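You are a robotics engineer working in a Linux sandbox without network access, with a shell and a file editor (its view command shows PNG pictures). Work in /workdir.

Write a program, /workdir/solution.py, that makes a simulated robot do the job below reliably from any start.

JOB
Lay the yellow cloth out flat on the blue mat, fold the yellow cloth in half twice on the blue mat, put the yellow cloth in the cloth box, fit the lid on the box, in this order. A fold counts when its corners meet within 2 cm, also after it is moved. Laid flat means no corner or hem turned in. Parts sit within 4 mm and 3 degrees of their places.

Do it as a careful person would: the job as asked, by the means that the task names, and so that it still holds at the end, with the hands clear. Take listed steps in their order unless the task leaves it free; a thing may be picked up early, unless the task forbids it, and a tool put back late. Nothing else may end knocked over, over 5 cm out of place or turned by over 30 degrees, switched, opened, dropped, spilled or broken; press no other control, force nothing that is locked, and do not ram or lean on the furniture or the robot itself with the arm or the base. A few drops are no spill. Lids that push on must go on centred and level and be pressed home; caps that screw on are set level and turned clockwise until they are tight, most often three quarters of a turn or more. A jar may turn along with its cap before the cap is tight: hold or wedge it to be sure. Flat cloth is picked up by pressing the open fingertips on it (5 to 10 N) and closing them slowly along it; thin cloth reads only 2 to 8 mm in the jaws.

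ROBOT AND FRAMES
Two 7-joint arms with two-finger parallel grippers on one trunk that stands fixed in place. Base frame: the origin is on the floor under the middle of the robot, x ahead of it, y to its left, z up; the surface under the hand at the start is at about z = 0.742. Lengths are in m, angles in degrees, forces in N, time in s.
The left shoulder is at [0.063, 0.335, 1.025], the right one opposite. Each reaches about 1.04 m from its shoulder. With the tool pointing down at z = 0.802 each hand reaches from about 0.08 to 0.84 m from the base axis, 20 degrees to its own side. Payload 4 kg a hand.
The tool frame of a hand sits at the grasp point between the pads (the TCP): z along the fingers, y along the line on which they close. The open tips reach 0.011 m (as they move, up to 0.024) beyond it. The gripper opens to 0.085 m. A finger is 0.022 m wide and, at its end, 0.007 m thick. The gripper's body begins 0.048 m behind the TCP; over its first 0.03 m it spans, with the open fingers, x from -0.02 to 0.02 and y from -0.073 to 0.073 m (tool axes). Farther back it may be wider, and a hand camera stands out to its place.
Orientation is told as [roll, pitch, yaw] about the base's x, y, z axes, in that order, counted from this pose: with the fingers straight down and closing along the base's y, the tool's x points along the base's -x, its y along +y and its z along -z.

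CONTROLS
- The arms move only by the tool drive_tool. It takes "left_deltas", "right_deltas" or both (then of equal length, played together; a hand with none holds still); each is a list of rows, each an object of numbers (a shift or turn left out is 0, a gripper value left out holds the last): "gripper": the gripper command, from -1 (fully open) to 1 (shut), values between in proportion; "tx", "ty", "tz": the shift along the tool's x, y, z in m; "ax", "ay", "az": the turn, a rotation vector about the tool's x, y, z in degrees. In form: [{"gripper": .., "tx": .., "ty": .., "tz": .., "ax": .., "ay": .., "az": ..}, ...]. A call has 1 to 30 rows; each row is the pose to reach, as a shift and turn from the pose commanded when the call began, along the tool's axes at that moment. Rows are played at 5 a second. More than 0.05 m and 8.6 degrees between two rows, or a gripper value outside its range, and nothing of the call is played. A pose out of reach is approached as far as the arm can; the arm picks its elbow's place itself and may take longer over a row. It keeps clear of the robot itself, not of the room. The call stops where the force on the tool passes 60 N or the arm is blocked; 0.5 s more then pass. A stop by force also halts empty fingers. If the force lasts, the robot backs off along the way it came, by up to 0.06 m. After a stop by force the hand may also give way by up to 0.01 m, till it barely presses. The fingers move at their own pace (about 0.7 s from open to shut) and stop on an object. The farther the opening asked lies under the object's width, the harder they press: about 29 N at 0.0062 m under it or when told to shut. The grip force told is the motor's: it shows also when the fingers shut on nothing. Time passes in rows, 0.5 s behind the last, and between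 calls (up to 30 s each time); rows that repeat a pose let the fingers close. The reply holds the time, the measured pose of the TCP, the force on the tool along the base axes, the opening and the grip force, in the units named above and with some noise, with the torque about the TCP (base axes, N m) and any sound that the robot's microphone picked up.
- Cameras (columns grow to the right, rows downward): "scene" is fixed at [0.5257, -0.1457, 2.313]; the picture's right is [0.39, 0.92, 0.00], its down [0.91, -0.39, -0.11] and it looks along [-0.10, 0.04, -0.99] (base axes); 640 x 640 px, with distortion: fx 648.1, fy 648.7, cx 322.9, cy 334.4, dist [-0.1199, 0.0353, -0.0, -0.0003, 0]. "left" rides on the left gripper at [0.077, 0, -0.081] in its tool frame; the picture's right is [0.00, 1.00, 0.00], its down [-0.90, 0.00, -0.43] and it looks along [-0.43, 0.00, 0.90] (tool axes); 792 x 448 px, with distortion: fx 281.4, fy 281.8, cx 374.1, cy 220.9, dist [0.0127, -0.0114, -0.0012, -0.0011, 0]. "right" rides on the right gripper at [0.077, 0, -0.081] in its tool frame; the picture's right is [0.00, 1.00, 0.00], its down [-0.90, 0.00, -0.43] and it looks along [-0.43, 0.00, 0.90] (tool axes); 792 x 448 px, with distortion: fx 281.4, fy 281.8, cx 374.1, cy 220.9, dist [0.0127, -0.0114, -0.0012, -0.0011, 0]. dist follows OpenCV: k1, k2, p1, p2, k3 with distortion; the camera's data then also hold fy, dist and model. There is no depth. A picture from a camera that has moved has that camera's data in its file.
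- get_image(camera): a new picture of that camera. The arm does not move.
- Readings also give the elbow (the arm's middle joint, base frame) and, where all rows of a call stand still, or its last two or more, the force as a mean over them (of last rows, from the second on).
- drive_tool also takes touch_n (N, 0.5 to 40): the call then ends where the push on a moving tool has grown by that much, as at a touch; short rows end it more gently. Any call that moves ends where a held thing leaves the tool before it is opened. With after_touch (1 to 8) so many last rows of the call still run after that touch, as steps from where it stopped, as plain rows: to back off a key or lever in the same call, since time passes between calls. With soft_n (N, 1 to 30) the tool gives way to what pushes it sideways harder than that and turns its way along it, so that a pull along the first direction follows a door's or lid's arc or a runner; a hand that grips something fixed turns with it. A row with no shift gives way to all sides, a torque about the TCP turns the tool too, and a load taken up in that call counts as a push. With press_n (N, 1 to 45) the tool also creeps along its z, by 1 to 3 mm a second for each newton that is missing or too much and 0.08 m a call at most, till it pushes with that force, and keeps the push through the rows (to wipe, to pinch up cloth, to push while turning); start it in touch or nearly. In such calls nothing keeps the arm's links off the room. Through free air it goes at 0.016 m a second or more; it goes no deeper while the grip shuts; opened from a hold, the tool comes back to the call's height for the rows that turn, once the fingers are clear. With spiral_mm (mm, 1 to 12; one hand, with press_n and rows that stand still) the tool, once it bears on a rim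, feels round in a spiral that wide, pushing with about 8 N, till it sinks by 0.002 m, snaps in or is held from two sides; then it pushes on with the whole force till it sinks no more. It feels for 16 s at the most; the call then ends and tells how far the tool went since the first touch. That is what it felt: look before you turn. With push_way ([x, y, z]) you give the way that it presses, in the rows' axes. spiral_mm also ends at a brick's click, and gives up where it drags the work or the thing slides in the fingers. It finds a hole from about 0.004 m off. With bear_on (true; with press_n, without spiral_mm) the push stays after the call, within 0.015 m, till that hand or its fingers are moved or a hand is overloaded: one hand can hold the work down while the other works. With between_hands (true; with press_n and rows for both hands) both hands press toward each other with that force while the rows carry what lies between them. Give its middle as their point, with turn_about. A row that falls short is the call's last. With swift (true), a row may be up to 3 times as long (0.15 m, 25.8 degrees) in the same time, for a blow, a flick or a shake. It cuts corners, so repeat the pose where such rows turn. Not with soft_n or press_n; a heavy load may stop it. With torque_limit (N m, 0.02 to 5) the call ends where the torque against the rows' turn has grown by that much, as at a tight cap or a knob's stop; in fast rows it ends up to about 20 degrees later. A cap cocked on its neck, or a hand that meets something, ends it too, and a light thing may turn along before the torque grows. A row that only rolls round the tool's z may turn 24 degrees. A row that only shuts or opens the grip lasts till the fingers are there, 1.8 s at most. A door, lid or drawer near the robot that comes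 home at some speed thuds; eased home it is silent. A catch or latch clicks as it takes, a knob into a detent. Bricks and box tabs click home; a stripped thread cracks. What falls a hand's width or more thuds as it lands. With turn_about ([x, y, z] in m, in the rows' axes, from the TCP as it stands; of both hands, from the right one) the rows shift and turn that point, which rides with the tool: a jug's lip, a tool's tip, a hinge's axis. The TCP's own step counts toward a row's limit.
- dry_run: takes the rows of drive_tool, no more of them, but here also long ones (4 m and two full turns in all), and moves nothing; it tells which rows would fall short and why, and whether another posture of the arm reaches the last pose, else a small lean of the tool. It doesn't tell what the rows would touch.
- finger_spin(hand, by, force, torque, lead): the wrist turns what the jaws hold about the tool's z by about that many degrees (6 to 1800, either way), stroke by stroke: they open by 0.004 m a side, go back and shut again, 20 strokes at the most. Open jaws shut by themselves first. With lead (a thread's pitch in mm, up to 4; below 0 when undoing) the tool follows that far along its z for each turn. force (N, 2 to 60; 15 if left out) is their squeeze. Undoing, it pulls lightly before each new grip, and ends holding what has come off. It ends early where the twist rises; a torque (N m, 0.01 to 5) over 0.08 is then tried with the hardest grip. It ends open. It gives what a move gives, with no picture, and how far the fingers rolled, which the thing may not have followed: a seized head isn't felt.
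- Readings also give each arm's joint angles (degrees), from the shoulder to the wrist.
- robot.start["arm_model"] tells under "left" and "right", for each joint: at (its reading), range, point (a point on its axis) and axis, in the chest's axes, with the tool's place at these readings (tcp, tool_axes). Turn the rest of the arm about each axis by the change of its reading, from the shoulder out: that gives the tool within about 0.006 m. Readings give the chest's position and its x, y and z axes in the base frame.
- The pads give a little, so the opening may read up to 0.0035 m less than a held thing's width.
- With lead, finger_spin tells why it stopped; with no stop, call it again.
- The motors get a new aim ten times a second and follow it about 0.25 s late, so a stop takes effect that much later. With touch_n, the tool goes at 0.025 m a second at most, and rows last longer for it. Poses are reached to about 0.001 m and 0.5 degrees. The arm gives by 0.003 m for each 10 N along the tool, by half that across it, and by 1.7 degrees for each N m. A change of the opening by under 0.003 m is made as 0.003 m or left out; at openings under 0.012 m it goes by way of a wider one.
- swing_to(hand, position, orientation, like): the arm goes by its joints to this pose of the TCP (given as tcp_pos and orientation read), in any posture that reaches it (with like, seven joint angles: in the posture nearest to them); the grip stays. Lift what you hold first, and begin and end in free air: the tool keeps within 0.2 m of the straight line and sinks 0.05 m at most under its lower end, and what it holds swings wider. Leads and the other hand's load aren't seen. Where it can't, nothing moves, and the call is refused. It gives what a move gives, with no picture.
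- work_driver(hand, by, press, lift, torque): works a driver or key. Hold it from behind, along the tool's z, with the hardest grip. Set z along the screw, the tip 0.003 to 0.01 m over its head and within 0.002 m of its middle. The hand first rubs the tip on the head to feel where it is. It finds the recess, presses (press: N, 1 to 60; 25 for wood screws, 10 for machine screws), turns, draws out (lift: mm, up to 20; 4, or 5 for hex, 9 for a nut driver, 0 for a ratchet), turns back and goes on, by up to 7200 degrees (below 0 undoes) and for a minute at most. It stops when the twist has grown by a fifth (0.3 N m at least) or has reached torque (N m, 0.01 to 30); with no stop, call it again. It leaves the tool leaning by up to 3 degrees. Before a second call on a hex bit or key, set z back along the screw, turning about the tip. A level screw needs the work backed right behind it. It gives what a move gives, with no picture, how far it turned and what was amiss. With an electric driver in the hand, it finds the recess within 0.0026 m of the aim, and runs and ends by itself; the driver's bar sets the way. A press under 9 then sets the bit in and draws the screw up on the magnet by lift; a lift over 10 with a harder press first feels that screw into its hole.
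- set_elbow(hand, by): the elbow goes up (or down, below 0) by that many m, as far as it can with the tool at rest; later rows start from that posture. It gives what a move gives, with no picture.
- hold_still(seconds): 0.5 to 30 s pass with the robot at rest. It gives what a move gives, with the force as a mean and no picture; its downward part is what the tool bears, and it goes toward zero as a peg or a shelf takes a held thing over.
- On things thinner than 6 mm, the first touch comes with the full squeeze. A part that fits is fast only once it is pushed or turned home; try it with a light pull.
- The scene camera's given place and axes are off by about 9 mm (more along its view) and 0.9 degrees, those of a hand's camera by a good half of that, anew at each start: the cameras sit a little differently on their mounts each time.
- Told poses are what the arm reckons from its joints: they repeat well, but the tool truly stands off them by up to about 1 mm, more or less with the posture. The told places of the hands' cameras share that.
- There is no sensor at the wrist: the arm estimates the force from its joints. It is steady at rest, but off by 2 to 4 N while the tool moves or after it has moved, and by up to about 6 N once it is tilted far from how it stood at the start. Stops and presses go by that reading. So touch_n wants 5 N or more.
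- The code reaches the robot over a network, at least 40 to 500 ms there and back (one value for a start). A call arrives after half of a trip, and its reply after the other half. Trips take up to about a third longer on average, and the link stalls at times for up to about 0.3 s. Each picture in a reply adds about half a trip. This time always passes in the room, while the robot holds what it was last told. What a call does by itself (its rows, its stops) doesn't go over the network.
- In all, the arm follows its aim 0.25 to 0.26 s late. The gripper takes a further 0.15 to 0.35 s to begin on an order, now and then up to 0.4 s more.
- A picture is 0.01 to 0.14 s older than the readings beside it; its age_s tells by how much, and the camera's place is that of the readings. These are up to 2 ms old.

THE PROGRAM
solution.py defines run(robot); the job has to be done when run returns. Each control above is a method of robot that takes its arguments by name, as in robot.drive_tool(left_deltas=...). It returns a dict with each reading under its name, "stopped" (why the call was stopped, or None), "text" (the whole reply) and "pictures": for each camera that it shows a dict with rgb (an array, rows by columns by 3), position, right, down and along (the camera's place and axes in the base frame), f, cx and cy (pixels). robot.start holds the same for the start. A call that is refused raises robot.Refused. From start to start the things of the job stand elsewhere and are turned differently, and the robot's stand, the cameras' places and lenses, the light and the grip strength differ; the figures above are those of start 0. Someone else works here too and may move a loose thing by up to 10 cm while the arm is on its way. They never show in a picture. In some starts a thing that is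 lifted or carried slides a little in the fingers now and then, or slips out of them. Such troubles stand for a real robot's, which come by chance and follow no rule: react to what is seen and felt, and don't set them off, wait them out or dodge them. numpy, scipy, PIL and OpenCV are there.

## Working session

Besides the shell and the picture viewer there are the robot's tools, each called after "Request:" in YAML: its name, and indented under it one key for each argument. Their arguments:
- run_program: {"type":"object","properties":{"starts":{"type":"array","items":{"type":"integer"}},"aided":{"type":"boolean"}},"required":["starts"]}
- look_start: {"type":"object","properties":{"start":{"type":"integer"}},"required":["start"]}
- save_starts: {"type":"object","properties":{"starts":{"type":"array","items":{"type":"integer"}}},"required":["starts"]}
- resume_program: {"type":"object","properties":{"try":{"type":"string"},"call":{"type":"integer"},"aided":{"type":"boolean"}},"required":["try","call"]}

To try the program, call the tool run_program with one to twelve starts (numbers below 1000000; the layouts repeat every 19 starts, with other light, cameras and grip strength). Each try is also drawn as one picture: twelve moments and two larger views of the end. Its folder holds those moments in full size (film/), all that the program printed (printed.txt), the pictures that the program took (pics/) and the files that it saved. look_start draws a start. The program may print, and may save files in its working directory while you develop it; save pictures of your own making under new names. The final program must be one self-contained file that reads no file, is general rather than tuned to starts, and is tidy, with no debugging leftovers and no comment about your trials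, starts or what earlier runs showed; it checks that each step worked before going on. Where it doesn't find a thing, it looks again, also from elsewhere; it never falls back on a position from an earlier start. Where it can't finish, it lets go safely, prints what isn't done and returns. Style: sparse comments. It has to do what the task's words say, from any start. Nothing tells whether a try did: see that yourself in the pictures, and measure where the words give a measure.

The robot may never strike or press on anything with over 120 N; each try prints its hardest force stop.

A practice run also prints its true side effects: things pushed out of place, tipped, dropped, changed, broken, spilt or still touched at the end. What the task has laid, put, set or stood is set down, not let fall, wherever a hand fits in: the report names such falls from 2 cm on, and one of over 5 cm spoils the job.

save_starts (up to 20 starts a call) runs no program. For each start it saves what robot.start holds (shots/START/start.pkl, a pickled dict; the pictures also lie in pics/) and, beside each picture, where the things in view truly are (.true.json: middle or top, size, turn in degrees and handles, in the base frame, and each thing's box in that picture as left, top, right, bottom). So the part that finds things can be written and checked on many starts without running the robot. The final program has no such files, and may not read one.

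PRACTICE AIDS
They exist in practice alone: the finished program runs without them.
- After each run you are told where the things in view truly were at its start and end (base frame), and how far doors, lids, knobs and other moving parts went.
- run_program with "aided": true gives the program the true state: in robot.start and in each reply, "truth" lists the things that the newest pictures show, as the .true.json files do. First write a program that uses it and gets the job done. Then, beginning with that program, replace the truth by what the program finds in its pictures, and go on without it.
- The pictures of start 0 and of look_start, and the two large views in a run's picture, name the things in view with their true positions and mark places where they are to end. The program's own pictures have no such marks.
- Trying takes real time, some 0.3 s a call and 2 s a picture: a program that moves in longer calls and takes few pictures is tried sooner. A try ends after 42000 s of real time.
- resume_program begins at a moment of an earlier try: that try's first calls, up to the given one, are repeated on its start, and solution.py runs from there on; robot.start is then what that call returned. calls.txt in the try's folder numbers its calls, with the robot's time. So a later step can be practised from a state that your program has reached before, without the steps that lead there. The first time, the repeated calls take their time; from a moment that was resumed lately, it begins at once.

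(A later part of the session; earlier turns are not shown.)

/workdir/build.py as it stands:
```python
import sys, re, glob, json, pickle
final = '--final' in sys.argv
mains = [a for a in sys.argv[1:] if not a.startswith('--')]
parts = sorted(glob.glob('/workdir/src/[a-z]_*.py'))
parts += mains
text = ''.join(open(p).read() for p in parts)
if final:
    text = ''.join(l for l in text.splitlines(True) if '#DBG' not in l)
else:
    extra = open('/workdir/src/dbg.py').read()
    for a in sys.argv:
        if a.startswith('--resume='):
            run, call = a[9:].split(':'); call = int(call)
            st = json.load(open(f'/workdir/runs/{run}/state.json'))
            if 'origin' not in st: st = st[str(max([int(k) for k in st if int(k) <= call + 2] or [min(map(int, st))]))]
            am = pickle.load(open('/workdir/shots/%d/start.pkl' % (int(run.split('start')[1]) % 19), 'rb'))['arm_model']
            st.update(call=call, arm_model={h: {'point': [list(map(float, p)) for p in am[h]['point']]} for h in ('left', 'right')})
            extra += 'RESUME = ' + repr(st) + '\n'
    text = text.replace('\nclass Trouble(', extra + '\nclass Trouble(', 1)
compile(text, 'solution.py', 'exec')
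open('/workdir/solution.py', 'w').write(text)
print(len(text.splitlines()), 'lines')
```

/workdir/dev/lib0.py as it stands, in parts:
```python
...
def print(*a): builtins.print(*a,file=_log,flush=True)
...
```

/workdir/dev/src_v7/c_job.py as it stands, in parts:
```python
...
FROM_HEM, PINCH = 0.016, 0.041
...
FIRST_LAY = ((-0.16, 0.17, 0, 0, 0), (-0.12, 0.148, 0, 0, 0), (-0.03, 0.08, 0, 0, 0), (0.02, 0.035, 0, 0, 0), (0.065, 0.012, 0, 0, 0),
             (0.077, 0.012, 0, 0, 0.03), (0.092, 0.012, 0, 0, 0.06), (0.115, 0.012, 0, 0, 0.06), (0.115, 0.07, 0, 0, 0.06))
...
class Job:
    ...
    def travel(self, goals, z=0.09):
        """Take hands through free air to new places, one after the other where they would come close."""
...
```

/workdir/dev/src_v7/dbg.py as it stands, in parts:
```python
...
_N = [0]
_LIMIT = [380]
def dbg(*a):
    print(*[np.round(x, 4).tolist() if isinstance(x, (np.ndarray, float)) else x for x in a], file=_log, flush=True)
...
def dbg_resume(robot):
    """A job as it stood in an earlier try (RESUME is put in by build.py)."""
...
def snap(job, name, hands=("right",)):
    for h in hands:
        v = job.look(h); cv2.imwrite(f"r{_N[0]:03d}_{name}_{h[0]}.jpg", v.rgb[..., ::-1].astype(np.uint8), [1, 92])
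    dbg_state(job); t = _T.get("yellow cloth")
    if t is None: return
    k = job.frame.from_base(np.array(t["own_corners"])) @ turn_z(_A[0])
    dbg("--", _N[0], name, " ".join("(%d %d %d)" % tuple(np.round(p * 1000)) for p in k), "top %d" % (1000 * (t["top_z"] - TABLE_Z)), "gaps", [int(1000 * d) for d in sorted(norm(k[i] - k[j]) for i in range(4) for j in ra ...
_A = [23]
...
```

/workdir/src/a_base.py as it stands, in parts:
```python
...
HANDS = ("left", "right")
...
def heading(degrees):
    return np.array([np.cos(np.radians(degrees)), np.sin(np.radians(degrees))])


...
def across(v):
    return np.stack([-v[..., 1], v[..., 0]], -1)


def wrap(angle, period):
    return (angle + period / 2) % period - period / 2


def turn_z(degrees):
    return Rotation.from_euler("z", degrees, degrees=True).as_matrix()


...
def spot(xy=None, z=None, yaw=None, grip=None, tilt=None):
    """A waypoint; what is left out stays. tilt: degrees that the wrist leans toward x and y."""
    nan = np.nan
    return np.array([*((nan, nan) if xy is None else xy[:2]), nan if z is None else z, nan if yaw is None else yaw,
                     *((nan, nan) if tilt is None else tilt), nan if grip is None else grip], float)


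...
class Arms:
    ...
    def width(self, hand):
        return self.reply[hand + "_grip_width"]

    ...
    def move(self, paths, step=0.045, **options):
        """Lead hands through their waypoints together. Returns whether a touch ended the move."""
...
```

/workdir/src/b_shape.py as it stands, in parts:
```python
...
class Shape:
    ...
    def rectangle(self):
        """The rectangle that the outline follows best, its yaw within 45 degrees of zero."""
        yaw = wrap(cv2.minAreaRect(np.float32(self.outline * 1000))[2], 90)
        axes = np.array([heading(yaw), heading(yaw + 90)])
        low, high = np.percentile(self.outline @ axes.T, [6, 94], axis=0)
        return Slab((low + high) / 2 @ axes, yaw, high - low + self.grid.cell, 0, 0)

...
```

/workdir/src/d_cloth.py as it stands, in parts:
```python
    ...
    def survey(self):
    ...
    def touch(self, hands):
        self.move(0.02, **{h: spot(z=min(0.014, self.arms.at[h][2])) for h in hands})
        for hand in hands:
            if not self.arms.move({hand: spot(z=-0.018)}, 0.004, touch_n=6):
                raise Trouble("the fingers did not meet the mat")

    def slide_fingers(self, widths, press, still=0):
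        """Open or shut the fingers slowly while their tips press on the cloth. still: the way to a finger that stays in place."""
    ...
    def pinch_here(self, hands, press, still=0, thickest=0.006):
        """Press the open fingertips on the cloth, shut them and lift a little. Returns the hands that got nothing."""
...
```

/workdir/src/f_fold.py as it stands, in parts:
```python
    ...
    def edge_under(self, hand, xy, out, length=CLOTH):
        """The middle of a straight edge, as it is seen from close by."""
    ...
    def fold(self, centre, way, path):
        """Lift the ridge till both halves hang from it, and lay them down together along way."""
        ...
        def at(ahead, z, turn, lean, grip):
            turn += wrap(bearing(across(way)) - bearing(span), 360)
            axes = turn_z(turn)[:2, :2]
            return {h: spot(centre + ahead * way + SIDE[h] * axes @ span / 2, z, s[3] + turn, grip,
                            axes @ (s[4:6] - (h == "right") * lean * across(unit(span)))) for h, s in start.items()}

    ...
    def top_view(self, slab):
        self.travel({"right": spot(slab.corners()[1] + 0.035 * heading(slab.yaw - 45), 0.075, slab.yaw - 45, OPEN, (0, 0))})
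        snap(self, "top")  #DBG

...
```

```bash
cd /workdir && cat dev/x14.py dev/x15.py dev/x16.py dev/x18.py dev/x19.py | cut -c1-220; sed -n 40,100p dev/f_fold_off16.py | cut -c1-220
```

```text
def run(robot):
    job = dbg_resume(robot); arms = job.arms; _LIMIT[0] = _N[0] + 150; _A[0] = 0
    try:
        job.look("right")
        K = lambda: job.frame.from_base(np.array(_T["yellow cloth"]["own_corners"]))
        c = K()[1, :2]
        inward = heading(135)
        job.travel({"right": spot(c, 0.06, -225, 0.085, (0, 0))})
        def side(name):
            job.move(right=[spot(z=0.04), spot(c + 0.025 * inward, 0.02, -225, 0.085, -32 * inward)])
            snap(job, name)
            job.move(right=spot(c, 0.04, None, None, (0, 0)))
        side("a")
        # pinch across the diagonal at the tent
        job.move(right=spot(c + 0.008 * inward, 0.02, -225, 0.03))
        job.touch(["right"]); job.slide_fingers(["right"], 0.004, 0.001)
        job.move(0.01, right=[spot(), spot(z=0.025), spot()]); snap(job, "b0")
        job.move(0.01, right=[spot(grip=0.04), spot(), spot()])
        side("b")
        c = K()[1, :2]
        # pinch further in and shake
        job.move(right=spot(c + 0.045 * inward, 0.02, -135, 0.041))
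        job.pinch_here(["right"], 0.0025)
        job.move(0.02, right=spot(c + 0.07 * inward, 0.09)); snap(job, "c0")
        job.move(0.046, right=[spot(c + (0.07 + 0.02 * k) * inward, 0.09) for k in (1, -1, 1, -1, 0)]); snap(job, "c1")
        job.move(0.01, right=[spot(c + 0.02 * inward, 0.06), spot(c + 0.045 * inward, 0.012)])
        job.release(0.06)
        side("c")
    except Exception:
        dbg(_tb.format_exc()); print(_tb.format_exc()[-60:])

def run(robot):
    job = dbg_resume(robot); arms = job.arms; _LIMIT[0] = _N[0] + 150; _A[0] = 0
    try:
        job.look("right")
        K = lambda: job.frame.from_base(np.array(_T["yellow cloth"]["own_corners"]))
        c = K()[1, :2]
        inward = heading(137)
        job.travel({"right": spot(c, 0.06, -133, 0.085, (0, 0))})
        def top(name):
            job.move(right=[spot(z=0.045), spot(grip=0.085)])
            snap(job, name)
            sq = Shape([job.look("right")]).square_corner(Corner(K()[1, :2], inward, 1))
            d = None if sq is None else float((K()[1, :2] - sq.xy) @ inward)
            dbg("EAR", name, d)
            return d
        top("a")
        for n, (off, width) in enumerate(((0.003, 0.022), (0.003, 0.032), (0.014, 0.04))):
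            c = K()[1, :2]
            job.move(right=spot(c + off * inward, 0.02, -133, width))
            job.touch(["right"]); job.slide_fingers(["right"], 0, 0.002)
            job.move(0.01, right=[spot(), spot(z=0.012), spot()]); snap(job, f"p{n}")
            with suppress(Slipped):
                job.move(0.01, right=[spot(grip=0.04), spot(), spot()])
            top(f"q{n}")
            job.move(right=spot(c + 0.03 * inward, 0.02, None, 0))
            job.touch(["right"]); job.slide_fingers(["right"], 0.075, 0.0005, inward)
            d = top(f"s{n}")
            if d is not None and d < 0.008: break
    except Exception:
        dbg(_tb.format_exc()); print(_tb.format_exc()[-60:])

def run(robot):
    job = dbg_resume(robot); arms = job.arms; _LIMIT[0] = _N[0] + 150; _A[0] = 0
    try:
        job.draw_in(job.far_corners(job.survey()))
        job.pinch(*job.edge_to_lift(job.survey()))
        self = job
        self.move_pair([{h: self.rise(h, 0.1) for h in HANDS}, self.pair(-0.05, 0.37, 0.25)])
        self.move_pair([self.pair(-0.05, 0.37, 0.42)], 0.004, touch_n=5)
        gap = self.gap() - 0.005
        arms.wait(1); snap(job, "h0", HANDS)
        arms.wait(6); snap(job, "h1")
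        def shake(rows):
            d = {}
            for h in HANDS:
                ax = arms.aim[h][1]
                d[h + "_deltas"] = [dict(zip(("tx", "ty", "tz"), map(float, ax.T @ job.frame.axes @ [x, 0, z]))) for x, z in rows]
            arms.reply = job.robot.drive_tool(**d, swift=True); dbg("shake", arms.reply["stopped"], arms.reply["clock"], arms.width("left"), arms.width("right"))
        shake([(0.04, 0), (-0.04, 0)] * 3 + [(0, 0)] * 8); snap(job, "h2")
        shake([(0.07, 0), (-0.07, 0)] * 3 + [(0, 0)] * 8); snap(job, "h3")
        shake([(0.07, 0), (0.07, 0), (-0.07, 0), (-0.07, 0)] * 2 + [(0, 0)] * 8); snap(job, "h4")
        path = ((0.14, 0.36), (0.14, 0.35), (-0.15, 0.08), (-0.19, 0.025))
        self.move_pair([self.pair(x, z, gap) for x, z in path], 0.025)
        snap(job, "l", HANDS)
        job.unhand(HANDS); job.survey()
    except Exception:
        dbg(_tb.format_exc()); print(_tb.format_exc()[-60:])

def run(robot):
    job = dbg_resume(robot); arms = job.arms; _LIMIT[0] = _N[0] + 150
    try:
        slab = job.survey().rectangle(); _A[0] = slab.yaw
        out = heading(slab.yaw); hem = slab.centre - out * slab.size[0] / 2
        job.travel({"right": spot(hem - 0.01 * out, 0.08, slab.yaw, PINCH, (0, 0))})
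        hem = job.edge_under("right", hem, -out)
        for name, d in (("mat", -0.016), ("one", -0.007), ("two", 0.024)):
            job.move(0.02, right=[spot(z=0.02), spot(hem + d * out)])
            res = []
            for z in (-0.001, -0.002, -0.003, -0.005, -0.008):
                job.move(0.004, right=spot(z=z + (0.002 if name != "mat" else 0)))
                res.append("%.1f/%.1f" % (arms.tip("right")[2] * 1000, arms.force("right")[2]))
            dbg("GRIP", name, res)
    except Exception:
        dbg(_tb.format_exc()); print(_tb.format_exc()[-60:])

def tr(job, name):
    t = _T["yellow cloth"]; k = job.frame.from_base(np.array(t["own_corners"])) @ turn_z(_A[0])
    dbg("--", _N[0], name, " ".join("(%d %d %d)" % tuple(np.round(p * 1000)) for p in k), "gap", int(1000 * max(norm(k[i] - k[j]) for i in range(4) for j in range(i))))

def run(robot):
    job = self = dbg_resume(robot); arms = job.arms; _LIMIT[0] = _N[0] + 150
    try:
        _A[0] = 32; out = heading(32); way = SIGN * across(out)
        start = dict(arms.at)
        def at(ahead, z, lean=0, grip=None):
            return {h: spot(s[:2] + (ahead + 0.05) * way + SIDE[h] * 0.001 * out, z, s[3], grip,
                            s[4:6] + lean * way * LEAN[h]) for h, s in start.items()}
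        self.move_pair([{h: spot(z=0.185) for h in HANDS}, at(PATH[0][0], 0.185)], 0.02)
        snap(self, "hang")
        for p in PATH:
            self.move_pair([at(*p)], 0.015); tr(job, str(p))
        self.held = {}
        ends = [at(p[0] + 0.012, p[1], p[2], 0.03), at(p[0] + 0.027, 0.012, 0, 0.06), at(p[0] + 0.05, 0.012), at(p[0] + 0.05, 0.07)]
        self.move(0.01, **{h: [end[h] for end in ends] for h in HANDS}); tr(job, "free")
        job.survey()
    except Exception:
        dbg(_tb.format_exc()); print(_tb.format_exc()[-60:])
        path[:3] += [-off_middle, off_middle]
        self.move_pair([{h: spot(z=path[0, 1]) for h in HANDS}, at(*path[0])], 0.02)
        snap(self, "hang")  #DBG
        self.move_pair([at(*point) for point in path[1:]], 0.015)
        tr(self, "laid")  #DBG
        self.held = {}
        ends = [at(0.077, 0.012 + lean / 8000, 0.03, 0.8), at(0.092, 0.012, 0.06, 0), at(0.115, 0.012, None, 0), at(0.115, 0.07, None, 0)]
        self.move(0.01, **{h: [end[h] for end in ends] for h in HANDS})

    def fold_once(self, slab):
        """Halve the cloth, its upper half a little short, and leave it askew, so that the arms pass each other at the second fold."""
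        outs = {h: heading(slab.yaw + 90 * SIDE[h]) for h in HANDS}
        edges = {h: slab.centre + out * slab.size[1] / 2 for h, out in outs.items()}
        self.travel({h: spot(edges[h] - FROM_HEM * outs[h], 0.09, slab.yaw + 90 * SIDE[h], PINCH, (0, 0)) for h in HANDS})
        self.move(**{h: spot(self.edge_under(h, edges[h], outs[h]) - FROM_HEM * outs[h] - OFF_MIDDLE * heading(slab.yaw), 0.04) for h in HANDS})
        self.pinch_ridge()
        centre = np.array([max(-0.025, self.frame.from_base([0.445, 0, 0])[0]), self.middle + 0.015])
        way = heading(np.clip(self.bearing_from_shoulder("left", centre + [0.005, 0.135]) + 40, 10, 35))
        _A[0] = bearing(way)  #DBG
        self.fold(centre, way, OFF_MIDDLE)
        self.match_hems(centre - 0.107 * way, way)

    def strip_under(self, hand, xy, inward):
        """The lower hem near xy, and how wide a strip of the lower layer shows there."""
        offsets = np.arange(-0.03, 0.065, 0.0005)
        places = xy + np.linspace(-0.04, 0.04, 120)[:, None, None] * across(inward) + offsets[:, None] * inward
        red = self.look(hand).sample(at_height(places, 0.001))[0][..., 0].reshape(12, 10, -1).mean(1)
        red /= np.percentile(red, 85, axis=1, keepdims=True) + 1
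        edges = offsets[np.argmax(red > 0.65, 1)]
        if abs(np.median(edges)) > 0.025:
            raise Trouble("the cloth is no longer where it was seen")
        shadow = cv2.morphologyEx(red, cv2.MORPH_BLACKHAT, np.ones((1, 9))) * (abs(offsets - edges[:, None] - 0.02) < 0.0185)
        strips = (offsets[shadow.argmax(1)] - edges)[shadow.max(1) > 0.04]
        dbg("STRIP", np.round(edges[::5] * 1000).astype(int), np.round(strips * 1000).astype(int), int(100 * np.median(shadow.max(1))))  #DBG
        return xy + np.median(edges) * inward, np.median(strips) if len(strips) > 3 else 0.0

    def match_hems(self, hem, inward):
        """Draw the upper hem toward the lower one, till only a narrow strip of the lower layer shows."""
        seen = {h: (hem + 0.125 * SIDE[h] * across(inward), 0.024) for h in HANDS}
        self.travel({h: spot(xy + 0.035 * inward, 0.05, SIDE[h] * max(SIDE[h] * bearing(inward), SIDE[h] * self.bearing_from_shoulder(h, xy)), 0, (0, 0))
                     for h, (xy, _) in seen.items()}, 0.05)
        seen = {h: self.strip_under(h, xy, inward) for h, (xy, _) in seen.items()}
        self.move(0.02, **{h: spot(xy + (strip + 0.018) * inward, 0.02) for h, (xy, strip) in seen.items()})
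        self.touch(HANDS)
        self.move(**{h: spot(z=self.arms.at[h][2] - 0.0008) for h in HANDS})
        for _ in range(6):
            seen = {h: self.strip_under(h, xy, inward) for h, (xy, _) in seen.items()}
            tr(self, "drag")  #DBG
            pulls = {h: (strip - STRIP) * inward for h, (_, strip) in seen.items() if strip > STRIP + 0.001}
            if not pulls:
                break
            self.move(0.004, **{h: [spot(self.arms.at[h][:2] - pull), spot()] for h, pull in pulls.items()})
        self.move(0.01, **{h: spot(z=0.04) for h in HANDS})

    def fold_again(self, slab):
        """Fold across the first crease. At the open edge only the strip of the lower layer is pinched; the upper layer rides on it."""
        out = heading(slab.yaw)
        hem, crease = (slab.centre + side * out * slab.size[0] / 2 for side in (-1, 1))
        self.travel({"right": spot(hem + 0.02 * out, 0.06, slab.yaw, PINCH, (0, 0)),
                     "left": spot(crease - FROM_HEM * out, 0.08, slab.yaw + 180, PINCH, 4 * out)}, 0.06)
        hem, strip = self.strip_under("right", self.edge_under("right", hem, -out), out)
```

```bash
cd /workdir && python3 dev/f2.py 064 | cut -c1-200; cat dev/snaps.py; grep -v "^    #" runs/069_start10/log.txt | cut -c1-200
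```

```text
10 [123]H 2-1(-3 2 2) 3-0(-4 1 1) [158]Q 2(-1 -10 1) 0(0 4 3) 1(-3 2 3) 3(3 4 5) G14 [180]BOX 2(-1 -5 6) 1(-2 1 8) 0(0 2 9) 3(3 2 10) G9
    [186]Q 2(-1 -5 6) 1(-2 1 8) 0(0 2 9) 3(3 2 10) G9
11 [249]H 3-0(6 4 0) 2-1(3 5 -1) [282]Q 0(-1 -11 1) 1(4 6 2) 3(1 0 2) 2(-5 6 3) G18 [305]BOX 0(-2 -5 6) 3(0 0 6) 1(4 2 10) 2(-2 3 10) G10
    [311]Q 0(-3 -5 6) 3(0 0 6) 1(5 2 10) 2(-2 3 10) G10 [413]H 2-1(7 -4 0) 3-0(3 -2 -3)
12 [149]H 2-1(5 -1 0) 3-0(6 1 0) [182]Q 1(0 -8 1) 2(4 3 1) 0(1 4 2) 3(-6 1 2) G11 [204]BOX 1(0 -2 5) 2(4 2 5) 3(-2 0 7) 0(-2 -1 8) G7
    [210]Q 1(1 -2 5) 2(3 2 5) 3(-2 0 7) 0(-2 -1 8) G7
15 [129]H 2-1(4 -1 0) 3-0(2 2 -1) [156]Q 1(3 -6 1) 2(2 1 2) 3(-9 2 3) 0(4 3 5) G13 [180]BOX 1(1 -1 5) 2(1 5 5) 3(-3 7 9) 0(1 -11 10) G18
    [186]Q 1(1 -1 5) 2(1 5 5) 3(-3 7 9) 0(1 -11 10) G18 [285]H 3-0(-9 4 0) 2-1(-8 3 1) [318]Q 3(1 -10 1) 0(2 -1 2) 1(-2 8 3) 2(-1 4 5) G18 [341]BOX 2(-19 -28 5) 3(4 1 6) 0(8 12 7) 1(6 14 8) G49
    [347]Q 2(-20 -28 5) 3(4 1 6) 0(8 12 7) 1(6 14 8) G49
16 [150]H 2-1(5 -1 -8) 3-0(8 1 -2) [184]Q 1(2 -9 0) 2(-5 3 1) 3(-8 2 4) 0(11 4 6) G18 [206]BOX 1(6 -6 4) 2(-2 5 5) 3(-6 4 9) 0(2 -3 12) G16
    [212]Q 1(6 -6 4) 2(-2 5 5) 3(-6 4 9) 0(2 -3 12) G16 [306]H 1-0(9 0 0) 3-2(-7 -10 0) [340]Q 0(-10 -11 1) 1(-3 7 1) 2(1 3 4) 3(13 1 4) G25 [362]BOX 0(-11 -3 5) 1(-4 13 5) 2(1 -3 10) 3(14 -6 10) G26
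    [368]Q 0(-11 -3 5) 1(-5 12 5) 2(1 -3 10) 3(14 -6 10) G26
17 [241]H 2-1(5 -5 -4) 3-0(5 0 0) [279]Q 0(-13 -15 1) 1(14 15 1) 2(13 20 1) 3(-15 -19 1) G48 [361]H 2-1(-9 0 1) 3-0(-5 -5 -1) [396]Q 1(-25 -17 1) 2(-1 -8 1) 3(17 1 2) 0(9 24 3) G53
3 [159]H 2-1(-8 1 2) 3-0(-6 -5 0) [192]Q 1(0 3 1) 2(4 -2 1) 0(-11 1 3) 3(8 -1 4) G19 [214]BOX 2(-4 -1 5) 1(-6 2 6) 0(-11 3 7) 3(22 -4 8) G33
    [220]Q 2(-4 -1 5) 1(-6 2 6) 0(-11 3 7) 3(22 -4 8) G33 [312]H 3-2(-7 8 0) 1-0(-10 -7 -3)
4 [127]H 2-1(1 5 -1) 3-0(9 3 -3) [153]Q 1(6 -3 1) 2(-12 -3 1) 3(-6 2 2) 0(12 4 7) G24 [175]BOX 1(16 6 5) 2(-3 7 5) 3(-1 9 6) 0(-11 -21 10) G38
    [181]Q 1(16 6 5) 2(-3 7 5) 3(-1 9 6) 0(-12 -21 10) G38
5 [123]H 2-1(-1 2 0) 3-0(-3 -14 17) [156]Q 1(-3 6 1) 2(-3 -13 1) 0(-3 8 4) 3(9 -1 20) G25 [178]BOX 1(-4 8 5) 2(-3 -9 5) 0(1 9 9) 3(6 -8 24) G27
    [184]Q 1(-4 8 5) 2(-4 -9 5) 0(1 9 9) 3(6 -8 24) G27
6 [107]H 1-0(4 -4 0) 3-2(-1 -10 -1) [134]Q 0(-10 -15 3) 1(-6 6 4) 2(1 5 4) 3(15 3 4) G30 [156]BOX 0(-6 -2 6) 2(-1 -4 7) 1(-4 14 8) 3(11 -8 8) G26
    [162]Q 0(-6 -2 6) 2(-1 -4 7) 1(-4 14 8) 3(11 -8 8) G26 [243]H 2-1(-6 -2 1) 3-0(-8 -4 6) [284]Q 0(-6 5 1) 1(-1 3 1) 2(2 -12 1) 3(5 4 8) G17 [306]BOX 1(-1 3 5) 2(2 -5 5) 0(-4 2 6) 3(3 -1 12) G9
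    [312]Q 1(-1 3 5) 2(2 -5 5) 0(-4 2 6) 3(3 -1 12) G9 [406]H 3-2(-5 2 2) 1-0(1 2 -5)
7 [122]H 2-1(11 -1 0) 3-0(5 0 -1) [169]Q 1(-5 -14 1) 2(6 2 1) 3(-4 8 2) 0(2 4 4) G23 [191]BOX 1(-3 -8 5) 2(5 6 5) 3(1 9 7) 0(-3 -7 10) G17
    [197]Q 1(-3 -8 5) 2(5 6 5) 3(1 9 7) 0(-3 -7 10) G17 [301]H 3-0(-4 5 0) 2-1(-4 0 3) [335]Q 0(3 3 1) 1(-6 5 1) 3(-1 -14 1) 2(5 7 3) G21 [358]BOX 0(3 2 5) 3(0 -4 5) 1(-4 1 6) 2(1 2 9) G7
    [364]Q 0(3 2 5) 3(0 -4 5) 1(-4 1 6) 2(1 2 9) G7
# snaps.py RUN [x0 x1 y0 y1 scale]: crops of all raw snaps
import sys,glob,cv2,numpy as np,os
x0,x1,y0,y1,k=map(float,sys.argv[2:7]) if len(sys.argv)>2 else (270,490,130,330,2)
T=[]
for f in sorted(glob.glob(f'/workdir/runs/{sys.argv[1]}/r*'+os.environ.get('PAT','')+'*.jpg')):
    t=cv2.resize(cv2.imread(f)[int(y0):int(y1),int(x0):int(x1)],None,fx=k,fy=k,interpolation=cv2.INTER_CUBIC if k>1 else cv2.INTER_AREA); cv2.putText(t,f.split('/')[-2].split('start')[1]+':'+os.path.basename(f)[1:-4],(2,11),0,0.4,(255,255,255),1); T.append(t)
n=min(len(T),1900//T[0].shape[1]); T+=[T[0]*0]*(-len(T)%n)
cv2.imwrite('/tmp/a.png',np.vstack([np.hstack(T[i:i+n]) for i in range(0,len(T),n)]))
[126] survey cover 0.514 rect 0.184x0.357 yaw 10 misfit 0.006 corners [([0.091, -0.11], 143, 0.92), ([0.027, 0.24], -122, 0.92), ([-0.083, -0.14], 55, 0.89), ([-0.146, 0.21], -38, 0.88)]
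  TRUE cloth [[-0.143, 0.211, 0.001], [-0.083, -0.141, 0.001], [-0.086, -0.14, 0.003], [-0.147, 0.211, 0.002]] open 0.51 top 0.015 gaps [3, 4]
edge right [-0.0019, 0.1767, -0.1828]
edge left [-0.0097, 0.1787, -0.1771]
-- 131 pre (-103 234 1) (-107 -124 1) (-110 -122 3) (-107 234 2) top 15 gaps [3, 4]
GRIP 0 l:1.6/37
-- 136 post (-93 232 1) (-97 -123 1) (-95 -118 3) (-92 229 3) top 27 gaps [4, 5]
-- 138 pull0 (-93 232 1) (-97 -123 1) (-95 -118 3) (-92 229 3) top 24 gaps [4, 5]
-- 140 pull15 (-85 227 1) (-94 -116 1) (-90 -110 3) (-84 224 3) top 26 gaps [4, 6]
-- 142 pull30 (-75 221 1) (-88 -107 1) (-84 -102 3) (-73 217 3) top 34 gaps [4, 6]
-- 144 pull40 (-70 216 1) (-85 -100 1) (-80 -95 3) (-68 212 3) top 40 gaps [5, 7]
edge right [-0.0075, 0.1593, -0.1589]
GRIP 0 r:2.9/37
-- 151 q (-89 184 1) (-85 -100 1) (-85 -87 3) (-87 180 3) top 45 gaps [4, 13]
-- 152 up (-82 49 50) (-60 57 18) (-72 43 38) (-78 69 55) top 214 gaps [39, 42]
-- 153 hang (-129 197 56) (-109 204 24) (-122 190 44) (-127 214 61) top 220 gaps [38, 42]
-- 154 down (-130 83 1) (-109 116 5) (-126 89 1) (-128 79 4) top 34 gaps [39, 41]
[159] survey cover 0.270 rect 0.184x0.198 yaw 7 misfit 0.025 corners [([-0.102, -0.088], 50, 0.86), ([0.056, 0.098], -137, 0.77), ([-0.103, 0.112], -58, 0.74), ([0.075, -0.056], 153, 0.53), ([-0.124, 
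  TRUE cloth [[-0.126, 0.079, 0.001], [-0.107, 0.112, 0.006], [-0.123, 0.087, 0.001], [-0.124, 0.076, 0.004]] open 0.27 top 0.024 gaps [5, 8, 11, 29, 38, 39]
LEAN 4
-- 161 top (-127 78 1) (-109 111 6) (-124 86 1) (-124 75 4) top 24 gaps [5, 8, 11, 29, 38, 39]
```

```bash
cd /workdir && cat > dev/x33.py <<'EOF'

def run(robot):
    job = self = dbg_resume(robot); arms = job.arms; _LIMIT[0] = _N[0] + 90
    try:
        for h in HANDS: arms.at[h][3] = wrap(arms.at[h][3], 360)
        slab = self.survey().rectangle(); _A[0] = slab.yaw
        out = heading(slab.yaw); hem, crease = (slab.centre + s * out * slab.size[0] / 2 for s in (-1, 1))
        self.travel({"right": spot(hem + 0.02 * out, 0.05, slab.yaw, 0.085, -14 * out), "left": spot(crease - FROM_HEM * out, 0.08, slab.yaw + 180, 0.075, 4 * out)}, 0.05)
        hem, crease = self.edge_under("right", hem, -out), self.edge_under("left", crease, out)
        P = crease - 0.008 * out
        self.move(0.025, left=spot(P, 0.025, tilt=0 * out), right=spot(hem + 0.0 * out, 0.04, tilt=-25 * out)); snap(self, "pre", ["left"])
        self.touch(["left"])
        self.slide_fingers({"left": 0.055}, 0.0022); snap(self, "w55", HANDS)
        self.slide_fingers({"left": 0.03}, 0.0); snap(self, "w30", HANDS)
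        self.held["left"] = 0
        with suppress(Slipped):
            self.slide_fingers({"left": 0}, 0.0)
        self.move(0.01, left=[spot(z=0.012, grip=0), spot()]); snap(self, "w0", HANDS); dbg("GRIP", arms.width("left"))
        for pull in (0.015, 0.03):
            self.move(0.008, left=spot(P + pull * out, 0.012), right=spot(hem + (pull + 0.01) * out, 0.04)); snap(self, "pull%d" % (pull * 1000))
    except Exception:
        dbg(_tb.format_exc()); print(_tb.format_exc()[-60:])
EOF
python3 build.py dev/x33.py --resume=064_start10:123; nproc
```

```text
1590 lines
2
```

Request:
resume_program:
  try: "064_start10"
  call: 123
  aided: true

```text
start 10: the program ran to its end; ended at 243 s after 24 calls; force stops 0; side effects: viewport cloth is still touched; picture: runs/070_start10/film.png
truly, at the start (base frame, m): yellow cloth middle [0.454, 0.008, 0.759], its own corners [[0.424, 0.048, 0.742], [0.358, -0.033, 0.751], [0.498, -0.059, 0.747], [0.517, 0.138, 0.746]], 31% lying open; blue mat top [0.461, -0.048, 0.742], turned -176.0 degrees; cloth box top [0.436, -0.394, 0.746], turned -86.0 degrees; box lid middle [0.404, 0.31, 0.761], turned -125.0 degrees; cloth box middle [0.436, -0.394, 0.764], turned -86.0 degrees
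truly, at the end (base frame, m): yellow cloth middle [0.457, 0.01, 0.747], its own corners [[0.341, 0.147, 0.743], [0.416, -0.167, 0.743], [0.417, -0.16, 0.745], [0.344, 0.144, 0.745]], 44% lying open; blue mat top [0.461, -0.048, 0.742], turned -176.0 degrees; cloth box top [0.436, -0.394, 0.746], turned -86.0 degrees; box lid middle [0.354, 0.377, 0.761], turned -86.0 degrees; cloth box middle [0.436, -0.394, 0.764], turned -86.0 degrees; green gauge plug middle [0.922, -0.105, 0.749], turned 4.0 degrees
```

```bash
cd /workdir; grep -v "^    #" runs/070_start10/log.txt | cut -c1-160 | tail -12; python3 dev/snaps.py 070_start10 100 650 60 400 0.8
```

```text
[126] survey cover 0.514 rect 0.184x0.357 yaw 10 misfit 0.006 corners [([0.091, -0.11], 143, 0.92), ([0.027, 0.24], -122, 0.92), ([-0.083, -0.14], 55, 0.89), ([
  TRUE cloth [[-0.143, 0.211, 0.001], [-0.083, -0.141, 0.001], [-0.086, -0.14, 0.003], [-0.147, 0.211, 0.002]] open 0.51 top 0.015 gaps [3, 4]
edge right [-0.0023, 0.1767, -0.1837]
edge left [-0.0099, 0.1788, -0.1773]
-- 131 pre (-103 234 1) (-107 -124 1) (-110 -122 3) (-107 234 2) top 15 gaps [3, 4]
-- 136 w55 (-98 234 1) (-101 -124 1) (-100 -120 3) (-98 233 3) top 15 gaps [2, 4]
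-- 139 w30 (-85 233 1) (-92 -123 1) (-89 -119 3) (-85 231 3) top 24 gaps [2, 5]
-- 143 w0 (-81 231 1) (-83 -121 1) (-81 -115 3) (-79 227 3) top 38 gaps [5, 7]
GRIP 0.0024
-- 145 pull15 (-76 224 1) (-79 -113 1) (-76 -107 3) (-74 220 3) top 39 gaps [5, 7]
-- 147 pull30 (-68 218 1) (-72 -106 1) (-69 -99 3) (-67 213 3) top 39 gaps [5, 7]
```

View /tmp/a.png

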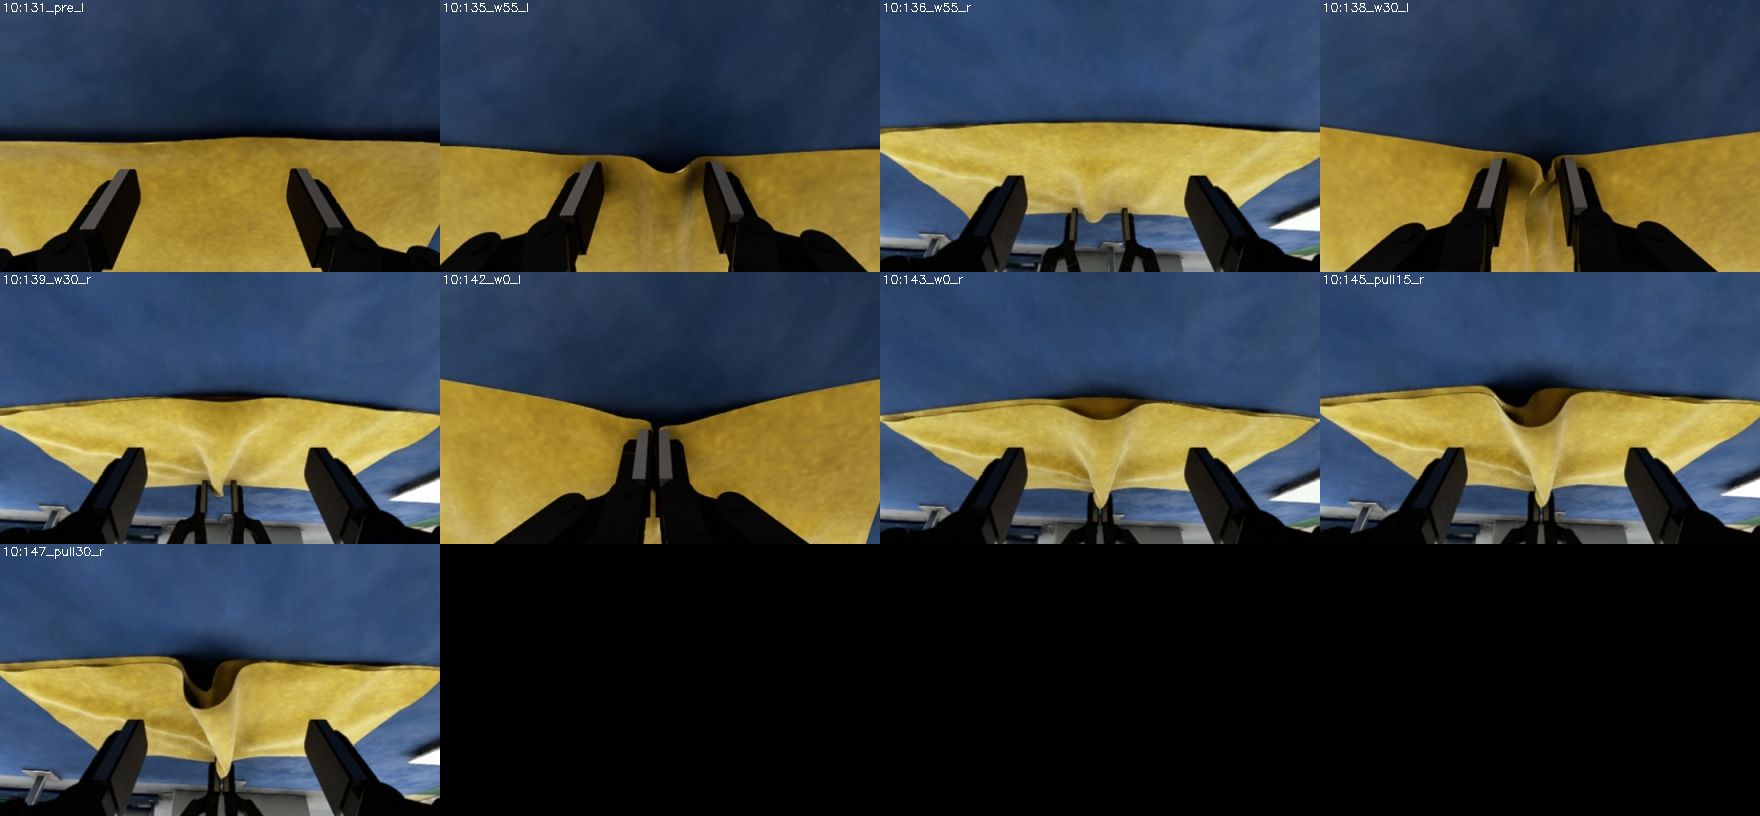

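```bash
cd /workdir && cat > dev/x34.py <<'EOF'

def run(robot):
    job = self = dbg_resume(robot); arms = job.arms; _LIMIT[0] = _N[0] + 90
    try:
        for h in HANDS: arms.at[h][3] = wrap(arms.at[h][3], 360)
        slab = self.survey().rectangle(); _A[0] = slab.yaw
        out = heading(slab.yaw); hem, crease = (slab.centre + s * out * slab.size[0] / 2 for s in (-1, 1))
        self.travel({"right": spot(hem + 0.02 * out, 0.06, slab.yaw, 0.07, -4 * out), "left": spot(crease - FROM_HEM * out, 0.08, slab.yaw + 180, 0.075, 4 * out)}, 0.05)
        hem, crease = self.edge_under("right", hem, -out), self.edge_under("left", crease, out)
        P = crease - 0.008 * out
        Q = hem + 0.37 * (crease - hem)
        self.move(0.025, left=spot(P, 0.025, tilt=2 * out))
        self.pinch_here(["left"], 0.0022); snap(self, "w0")
        self.move(0.02, left=spot(z=0.004), right=spot(Q, 0.05)); snap(self, "over")
        self.pinch_here(["right"], -0.003); snap(self, "q")
        dbg("Q", turn_z(-slab.yaw)[:2, :2] @ Q)
        self.fold((P + Q) / 2 - 0.01 * across(out), -across(out), FIRST_LAY)
        self.top_view(self.survey().rectangle())
    except Exception:
        dbg(_tb.format_exc()); print(_tb.format_exc()[-60:])
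EOF
python3 build.py dev/x34.py --resume=064_start10:123
```

```text
1588 lines
```

Request:
resume_program:
  try: "064_start10"
  call: 123
  aided: true

```text
start 10: the program ran to its end; ended at 293 s after 30 calls; force stops 0; side effects: none; picture: runs/071_start10/film.png
truly, at the start (base frame, m): yellow cloth middle [0.454, 0.008, 0.759], its own corners [[0.424, 0.048, 0.742], [0.358, -0.033, 0.751], [0.498, -0.059, 0.747], [0.517, 0.138, 0.746]], 31% lying open; blue mat top [0.461, -0.048, 0.742], turned -176.0 degrees; cloth box top [0.436, -0.394, 0.746], turned -86.0 degrees; box lid middle [0.404, 0.31, 0.761], turned -125.0 degrees; cloth box middle [0.436, -0.394, 0.764], turned -86.0 degrees
truly, at the end (base frame, m): yellow cloth middle [0.437, -0.013, 0.745], its own corners [[0.345, 0.068, 0.747], [0.347, 0.07, 0.744], [0.333, 0.037, 0.743], [0.341, 0.057, 0.746]], 26% lying open; blue mat top [0.461, -0.048, 0.742], turned -176.0 degrees; cloth box top [0.436, -0.394, 0.746], turned -86.0 degrees; box lid middle [0.354, 0.377, 0.761], turned -86.0 degrees
```

```bash
cd /workdir; grep -v "^    #" runs/071_start10/log.txt | cut -c1-160 | tail -16; python3 dev/snaps.py 071_start10 50 700 0 400 0.7
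```

```text
edge right [-0.0018, 0.1767, -0.1821]
edge left [-0.0097, 0.1783, -0.1771]
GRIP 0 l:2.4/36
-- 136 w0 (-75 228 1) (-81 -122 1) (-79 -117 3) (-75 227 3) top 41 gaps [2, 5]
-- 138 over (-75 228 1) (-81 -122 1) (-79 -117 3) (-76 227 3) top 30 gaps [2, 5]
GRIP 0 r:1.9/37
-- 143 q (-83 220 1) (-87 -112 1) (-98 -93 2) (-88 205 2) top 37 gaps [15, 22]
Q [-0.0464, 0.0556]
-- 144 up (-75 56 14) (-82 57 13) (-98 36 39) (-82 68 28) top 211 gaps [37, 39]
-- 145 hang (-76 207 19) (-83 208 19) (-99 186 44) (-84 219 34) top 215 gaps [38, 39]
-- 146 down (-86 142 4) (-84 144 2) (-105 115 1) (-93 132 4) top 38 gaps [33, 35]
[151] survey cover 0.268 rect 0.191x0.187 yaw 6 misfit 0.015 corners [([-0.092, -0.068], 59, 0.79), ([-0.105, 0.122], -52, 0.72), ([0.066, 0.126], -133, 0.62), 
  TRUE cloth [[-0.108, 0.122, 0.005], [-0.106, 0.124, 0.002], [-0.122, 0.092, 0.001], [-0.112, 0.111, 0.004]] open 0.26 top 0.030 gaps [4, 11, 14, 21, 33, 35]
LEAN 2
LEAN 6
-- 153 top (-84 139 5) (-81 141 2) (-103 112 1) (-90 130 4) top 30 gaps [4, 11, 14, 21, 33, 35]
```

View /tmp/a.png

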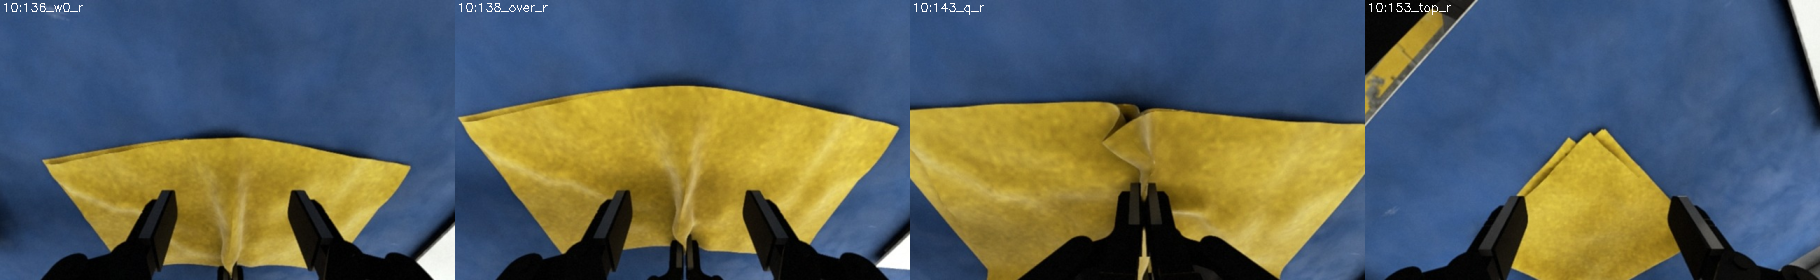

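```bash
cd /workdir && cat > dev/x35.py <<'EOF'

def run(robot):
    job = self = dbg_resume(robot); arms = job.arms; _LIMIT[0] = _N[0] + 90
    try:
        for h in HANDS: arms.at[h][3] = wrap(arms.at[h][3], 360)
        slab = self.survey().rectangle(); _A[0] = slab.yaw
        out = heading(slab.yaw); hem, crease = (slab.centre + s * out * slab.size[0] / 2 for s in (-1, 1))
        self.travel({"right": spot(hem + 0.02 * out, 0.06, slab.yaw, 0.052, 0 * out), "left": spot(crease - FROM_HEM * out, 0.08, slab.yaw + 180, 0.075, 4 * out)}, 0.05)
        hem, crease = self.edge_under("right", hem, -out), self.edge_under("left", crease, out)
        P = crease - 0.008 * out
        Q = hem + 0.02 * out
        self.move(0.025, left=spot(P, 0.025, tilt=0 * out))
        self.pinch_here(["left"], 0.0022)
        self.move(0.02, right=spot(Q, 0.03))
        self.touch(["right"])
        self.move(0.01, right=spot(z=arms.at["right"][2] + 0.004)); snap(self, "hover")
        for pull in (0.018, 0.036):
            self.move(0.006, left=spot(P + pull * out, 0.015), right=spot(Q + 0.75 * pull * out)); snap(self, "pull%d" % (pull * 1000))
        self.held["right"] = 0
        with suppress(Slipped):
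            self.slide_fingers({"right": 0}, 0.0)
        self.move(0.01, right=[spot(z=0.015, grip=0), spot()]); snap(self, "q"); dbg("GRIP", arms.width("right"))
        dbg("Q", turn_z(-slab.yaw)[:2, :2] @ Q)
        self.fold((P + Q) / 2 - 0.01 * across(out), -across(out), FIRST_LAY)
        self.top_view(self.survey().rectangle())
    except Exception:
        dbg(_tb.format_exc()); print(_tb.format_exc()[-60:])
EOF
python3 build.py dev/x35.py --resume=064_start10:123
```

```text
1595 lines
```

Request:
resume_program:
  try: "064_start10"
  call: 123
  aided: true

```text
start 10: the program ran to its end; ended at 281 s after 34 calls; force stops 0; side effects: none; picture: runs/072_start10/film.png
truly, at the start (base frame, m): yellow cloth middle [0.454, 0.008, 0.759], its own corners [[0.424, 0.048, 0.742], [0.358, -0.033, 0.751], [0.498, -0.059, 0.747], [0.517, 0.138, 0.746]], 31% lying open; blue mat top [0.461, -0.048, 0.742], turned -176.0 degrees; cloth box top [0.436, -0.394, 0.746], turned -86.0 degrees; box lid middle [0.404, 0.31, 0.761], turned -125.0 degrees; cloth box middle [0.436, -0.394, 0.764], turned -86.0 degrees
truly, at the end (base frame, m): yellow cloth middle [0.436, -0.014, 0.745], its own corners [[0.337, 0.06, 0.746], [0.339, 0.059, 0.745], [0.334, 0.038, 0.743], [0.333, 0.048, 0.745]], 26% lying open; blue mat top [0.461, -0.048, 0.742], turned -176.0 degrees; cloth box top [0.436, -0.394, 0.746], turned -86.0 degrees; box lid middle [0.354, 0.377, 0.761], turned -86.0 degrees; cloth box middle [0.436, -0.394, 0.764], turned -86.0 degrees
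```

```bash
cd /workdir; grep -v "^    #" runs/072_start10/log.txt | cut -c1-160 | tail -16; python3 dev/snaps.py 072_start10 150 600 0 400 0.8
```

```text
edge left [-0.0099, 0.1786, -0.1773]
GRIP 0 l:2.4/36
-- 140 hover (-76 229 1) (-84 -122 1) (-81 -117 3) (-75 227 3) top 37 gaps [3, 6]
-- 142 pull18 (-68 223 1) (-73 -117 1) (-70 -111 3) (-67 221 3) top 36 gaps [3, 6]
-- 144 pull36 (-57 217 1) (-63 -109 1) (-60 -104 3) (-56 215 3) top 37 gaps [3, 6]
-- 147 q (-59 217 1) (-65 -105 1) (-72 -90 2) (-63 206 2) top 42 gaps [11, 16]
GRIP 0.0029
Q [-0.0905, 0.0572]
-- 148 up (-58 56 19) (-58 55 20) (-69 46 37) (-67 75 36) top 211 gaps [27, 28]
-- 149 hang (-87 204 24) (-87 203 25) (-99 193 42) (-96 222 41) top 216 gaps [26, 29]
-- 150 down (-93 138 4) (-92 136 3) (-102 118 1) (-100 127 3) top 40 gaps [20, 21]
[155] survey cover 0.261 rect 0.184x0.185 yaw 8 misfit 0.011 corners [([-0.113, 0.114], -46, 0.77), ([0.048, 0.132], -122, 0.67), ([0.079, -0.036], 146, 0.57), 
  TRUE cloth [[-0.116, 0.115, 0.004], [-0.114, 0.113, 0.003], [-0.121, 0.093, 0.001], [-0.121, 0.103, 0.003]] open 0.26 top 0.026 gaps [2, 10, 12, 12, 21, 22]
LEAN 2
LEAN 6
-- 157 top (-94 134 4) (-92 132 3) (-102 113 1) (-100 123 3) top 26 gaps [2, 10, 12, 12, 21, 22]
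```

View /tmp/a.png

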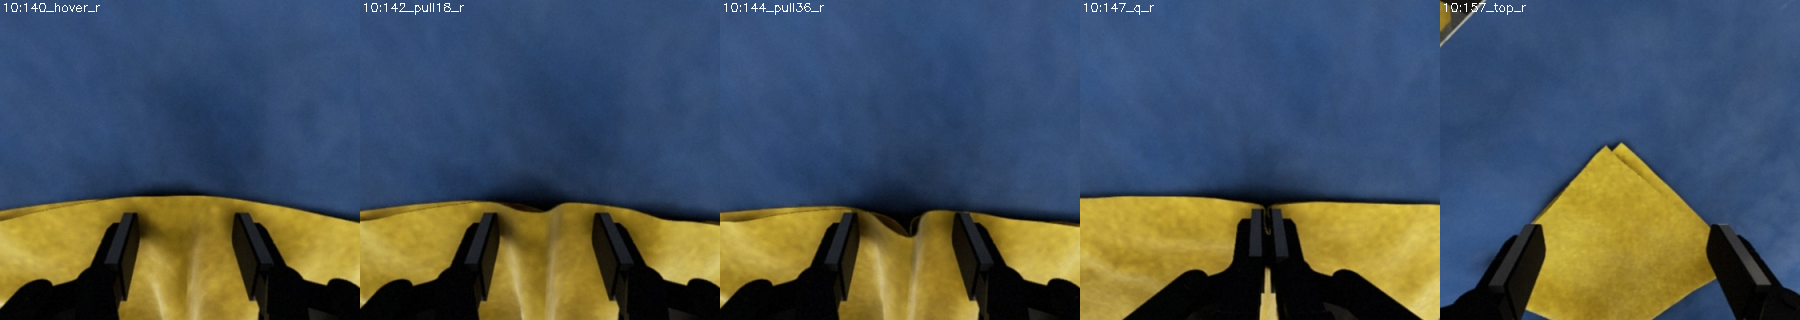

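```bash
cd /workdir && python3 - <<'EOF'
s=open('dev/x35.py').read()
s=s.replace('''        with suppress(Slipped):
            self.slide_fingers({"right": 0}, 0.0)
''','''        with suppress(Slipped):
            self.move(0.01, right=[spot(z=0.007)] + [spot(grip=w) for w in (0.04, 0.03, 0.02, 0.014, 0)])
''').replace("for pull in (0.018, 0.036):","for pull in (0.044,):").replace('; snap(self, "hover")','').replace("0.015), right=spot(Q + 0.75","0.012), right=spot(Q + 0.75")
open('dev/x35.py','w').write(s)
EOF
grep "^    #" runs/072_start10/log.txt | cut -c1-110 | sed -n 7,22p
python3 build.py dev/x35.py --resume=064_start10:123
```

```text
    #131 t=229.6 l [0.0434, 0.0645, 0.0242] err 0.0015 yaw 190 F [0.3, -0.4, -0.3] w 0.0765 0.1 q [30, 47, -8,
    #132 t=230.4 l [0.0432, 0.0647, 0.0131] err 0.0018 yaw 190 F [1.3, 0.1, -0.9] w 0.0765 0.0 q [30, 48, -8, 
    #133 t=232.6 l [0.0443, 0.0629, -0.0076] err 0.0104 yaw 190 F [1.5, 0.4, 1.9] w 0.0701 0.0 q [31, 50, -8, 
    #134 t=237.6 l [0.0443, 0.0635, 0.001] err 0.0013 yaw 190 F [0.7, 0.1, 7.0] w 0.0024 36.8 q [31, 50, -8, 8
    #135 t=238.7 l [0.0438, 0.0636, 0.0119] err 0.0032 yaw 190 F [0.5, 0.4, -0.1] w 0.0024 36.4 q [30, 49, -8,
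    #136 t=239.7 r [-0.099, 0.0389, 0.03] err 0.0011 yaw 10 F [0.9, 0.1, -1.0] w 0.0525 0.0 q [19, 46, -43, 10
    #137 t=240.5 r [-0.0989, 0.039, 0.0146] err 0.0012 yaw 10 F [-0.4, 0.4, -1.5] w 0.0525 0.0 q [20, 47, -42,
    #138 t=242.4 r [-0.0989, 0.0389, -0.0026] err 0.0154 yaw 10 F [-0.2, -0.1, 1.8] w 0.0525 0.0 q [21, 49, -4
    #139 t=243.2 r [-0.0993, 0.0387, 0.0009] err 0.0006 yaw 10 F [-0.6, 0.3, -1.2] w 0.0525 0.0 q [20, 48, -40
    #141 t=244.7 l [0.0617, 0.0675, 0.0114] err 0.0037 yaw 190 F [0.9, -0.1, -0.3] w 0.0024 36.1 q [29, 50, -8
    #141 t=244.7 r [-0.0858, 0.0429, 0.0013] err 0.0006 yaw 10 F [0.3, 0.2, -1.2] w 0.0525 0.0 q [20, 49, -40,
    #143 t=246.0 l [0.0793, 0.0712, 0.0116] err 0.0036 yaw 190 F [0.5, -0.3, -0.4] w 0.0024 37.2 q [28, 51, -8
    #143 t=246.0 r [-0.0724, 0.0453, 0.001] err 0.0008 yaw 10 F [1.3, -0.9, -2.0] w 0.0525 0.0 q [19, 50, -41,
    #145 t=254.3 r [-0.0725, 0.0452, 0.0046] err 0.0007 yaw 10 F [0.3, 0.3, -0.9] w 0.0029 37.2 q [19, 50, -41
    #146 t=255.2 r [-0.0725, 0.045, 0.0146] err 0.0005 yaw 10 F [0.4, 0.8, -0.8] w 0.0029 36.5 q [19, 49, -42,
    #148 t=258.8 l [0.0798, 0.0707, 0.182] err 0.0031 yaw 190 F [1.6, 0.0, -1.0] w 0.0024 36.7 q [28, 40, -9, 
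1595 lines
```

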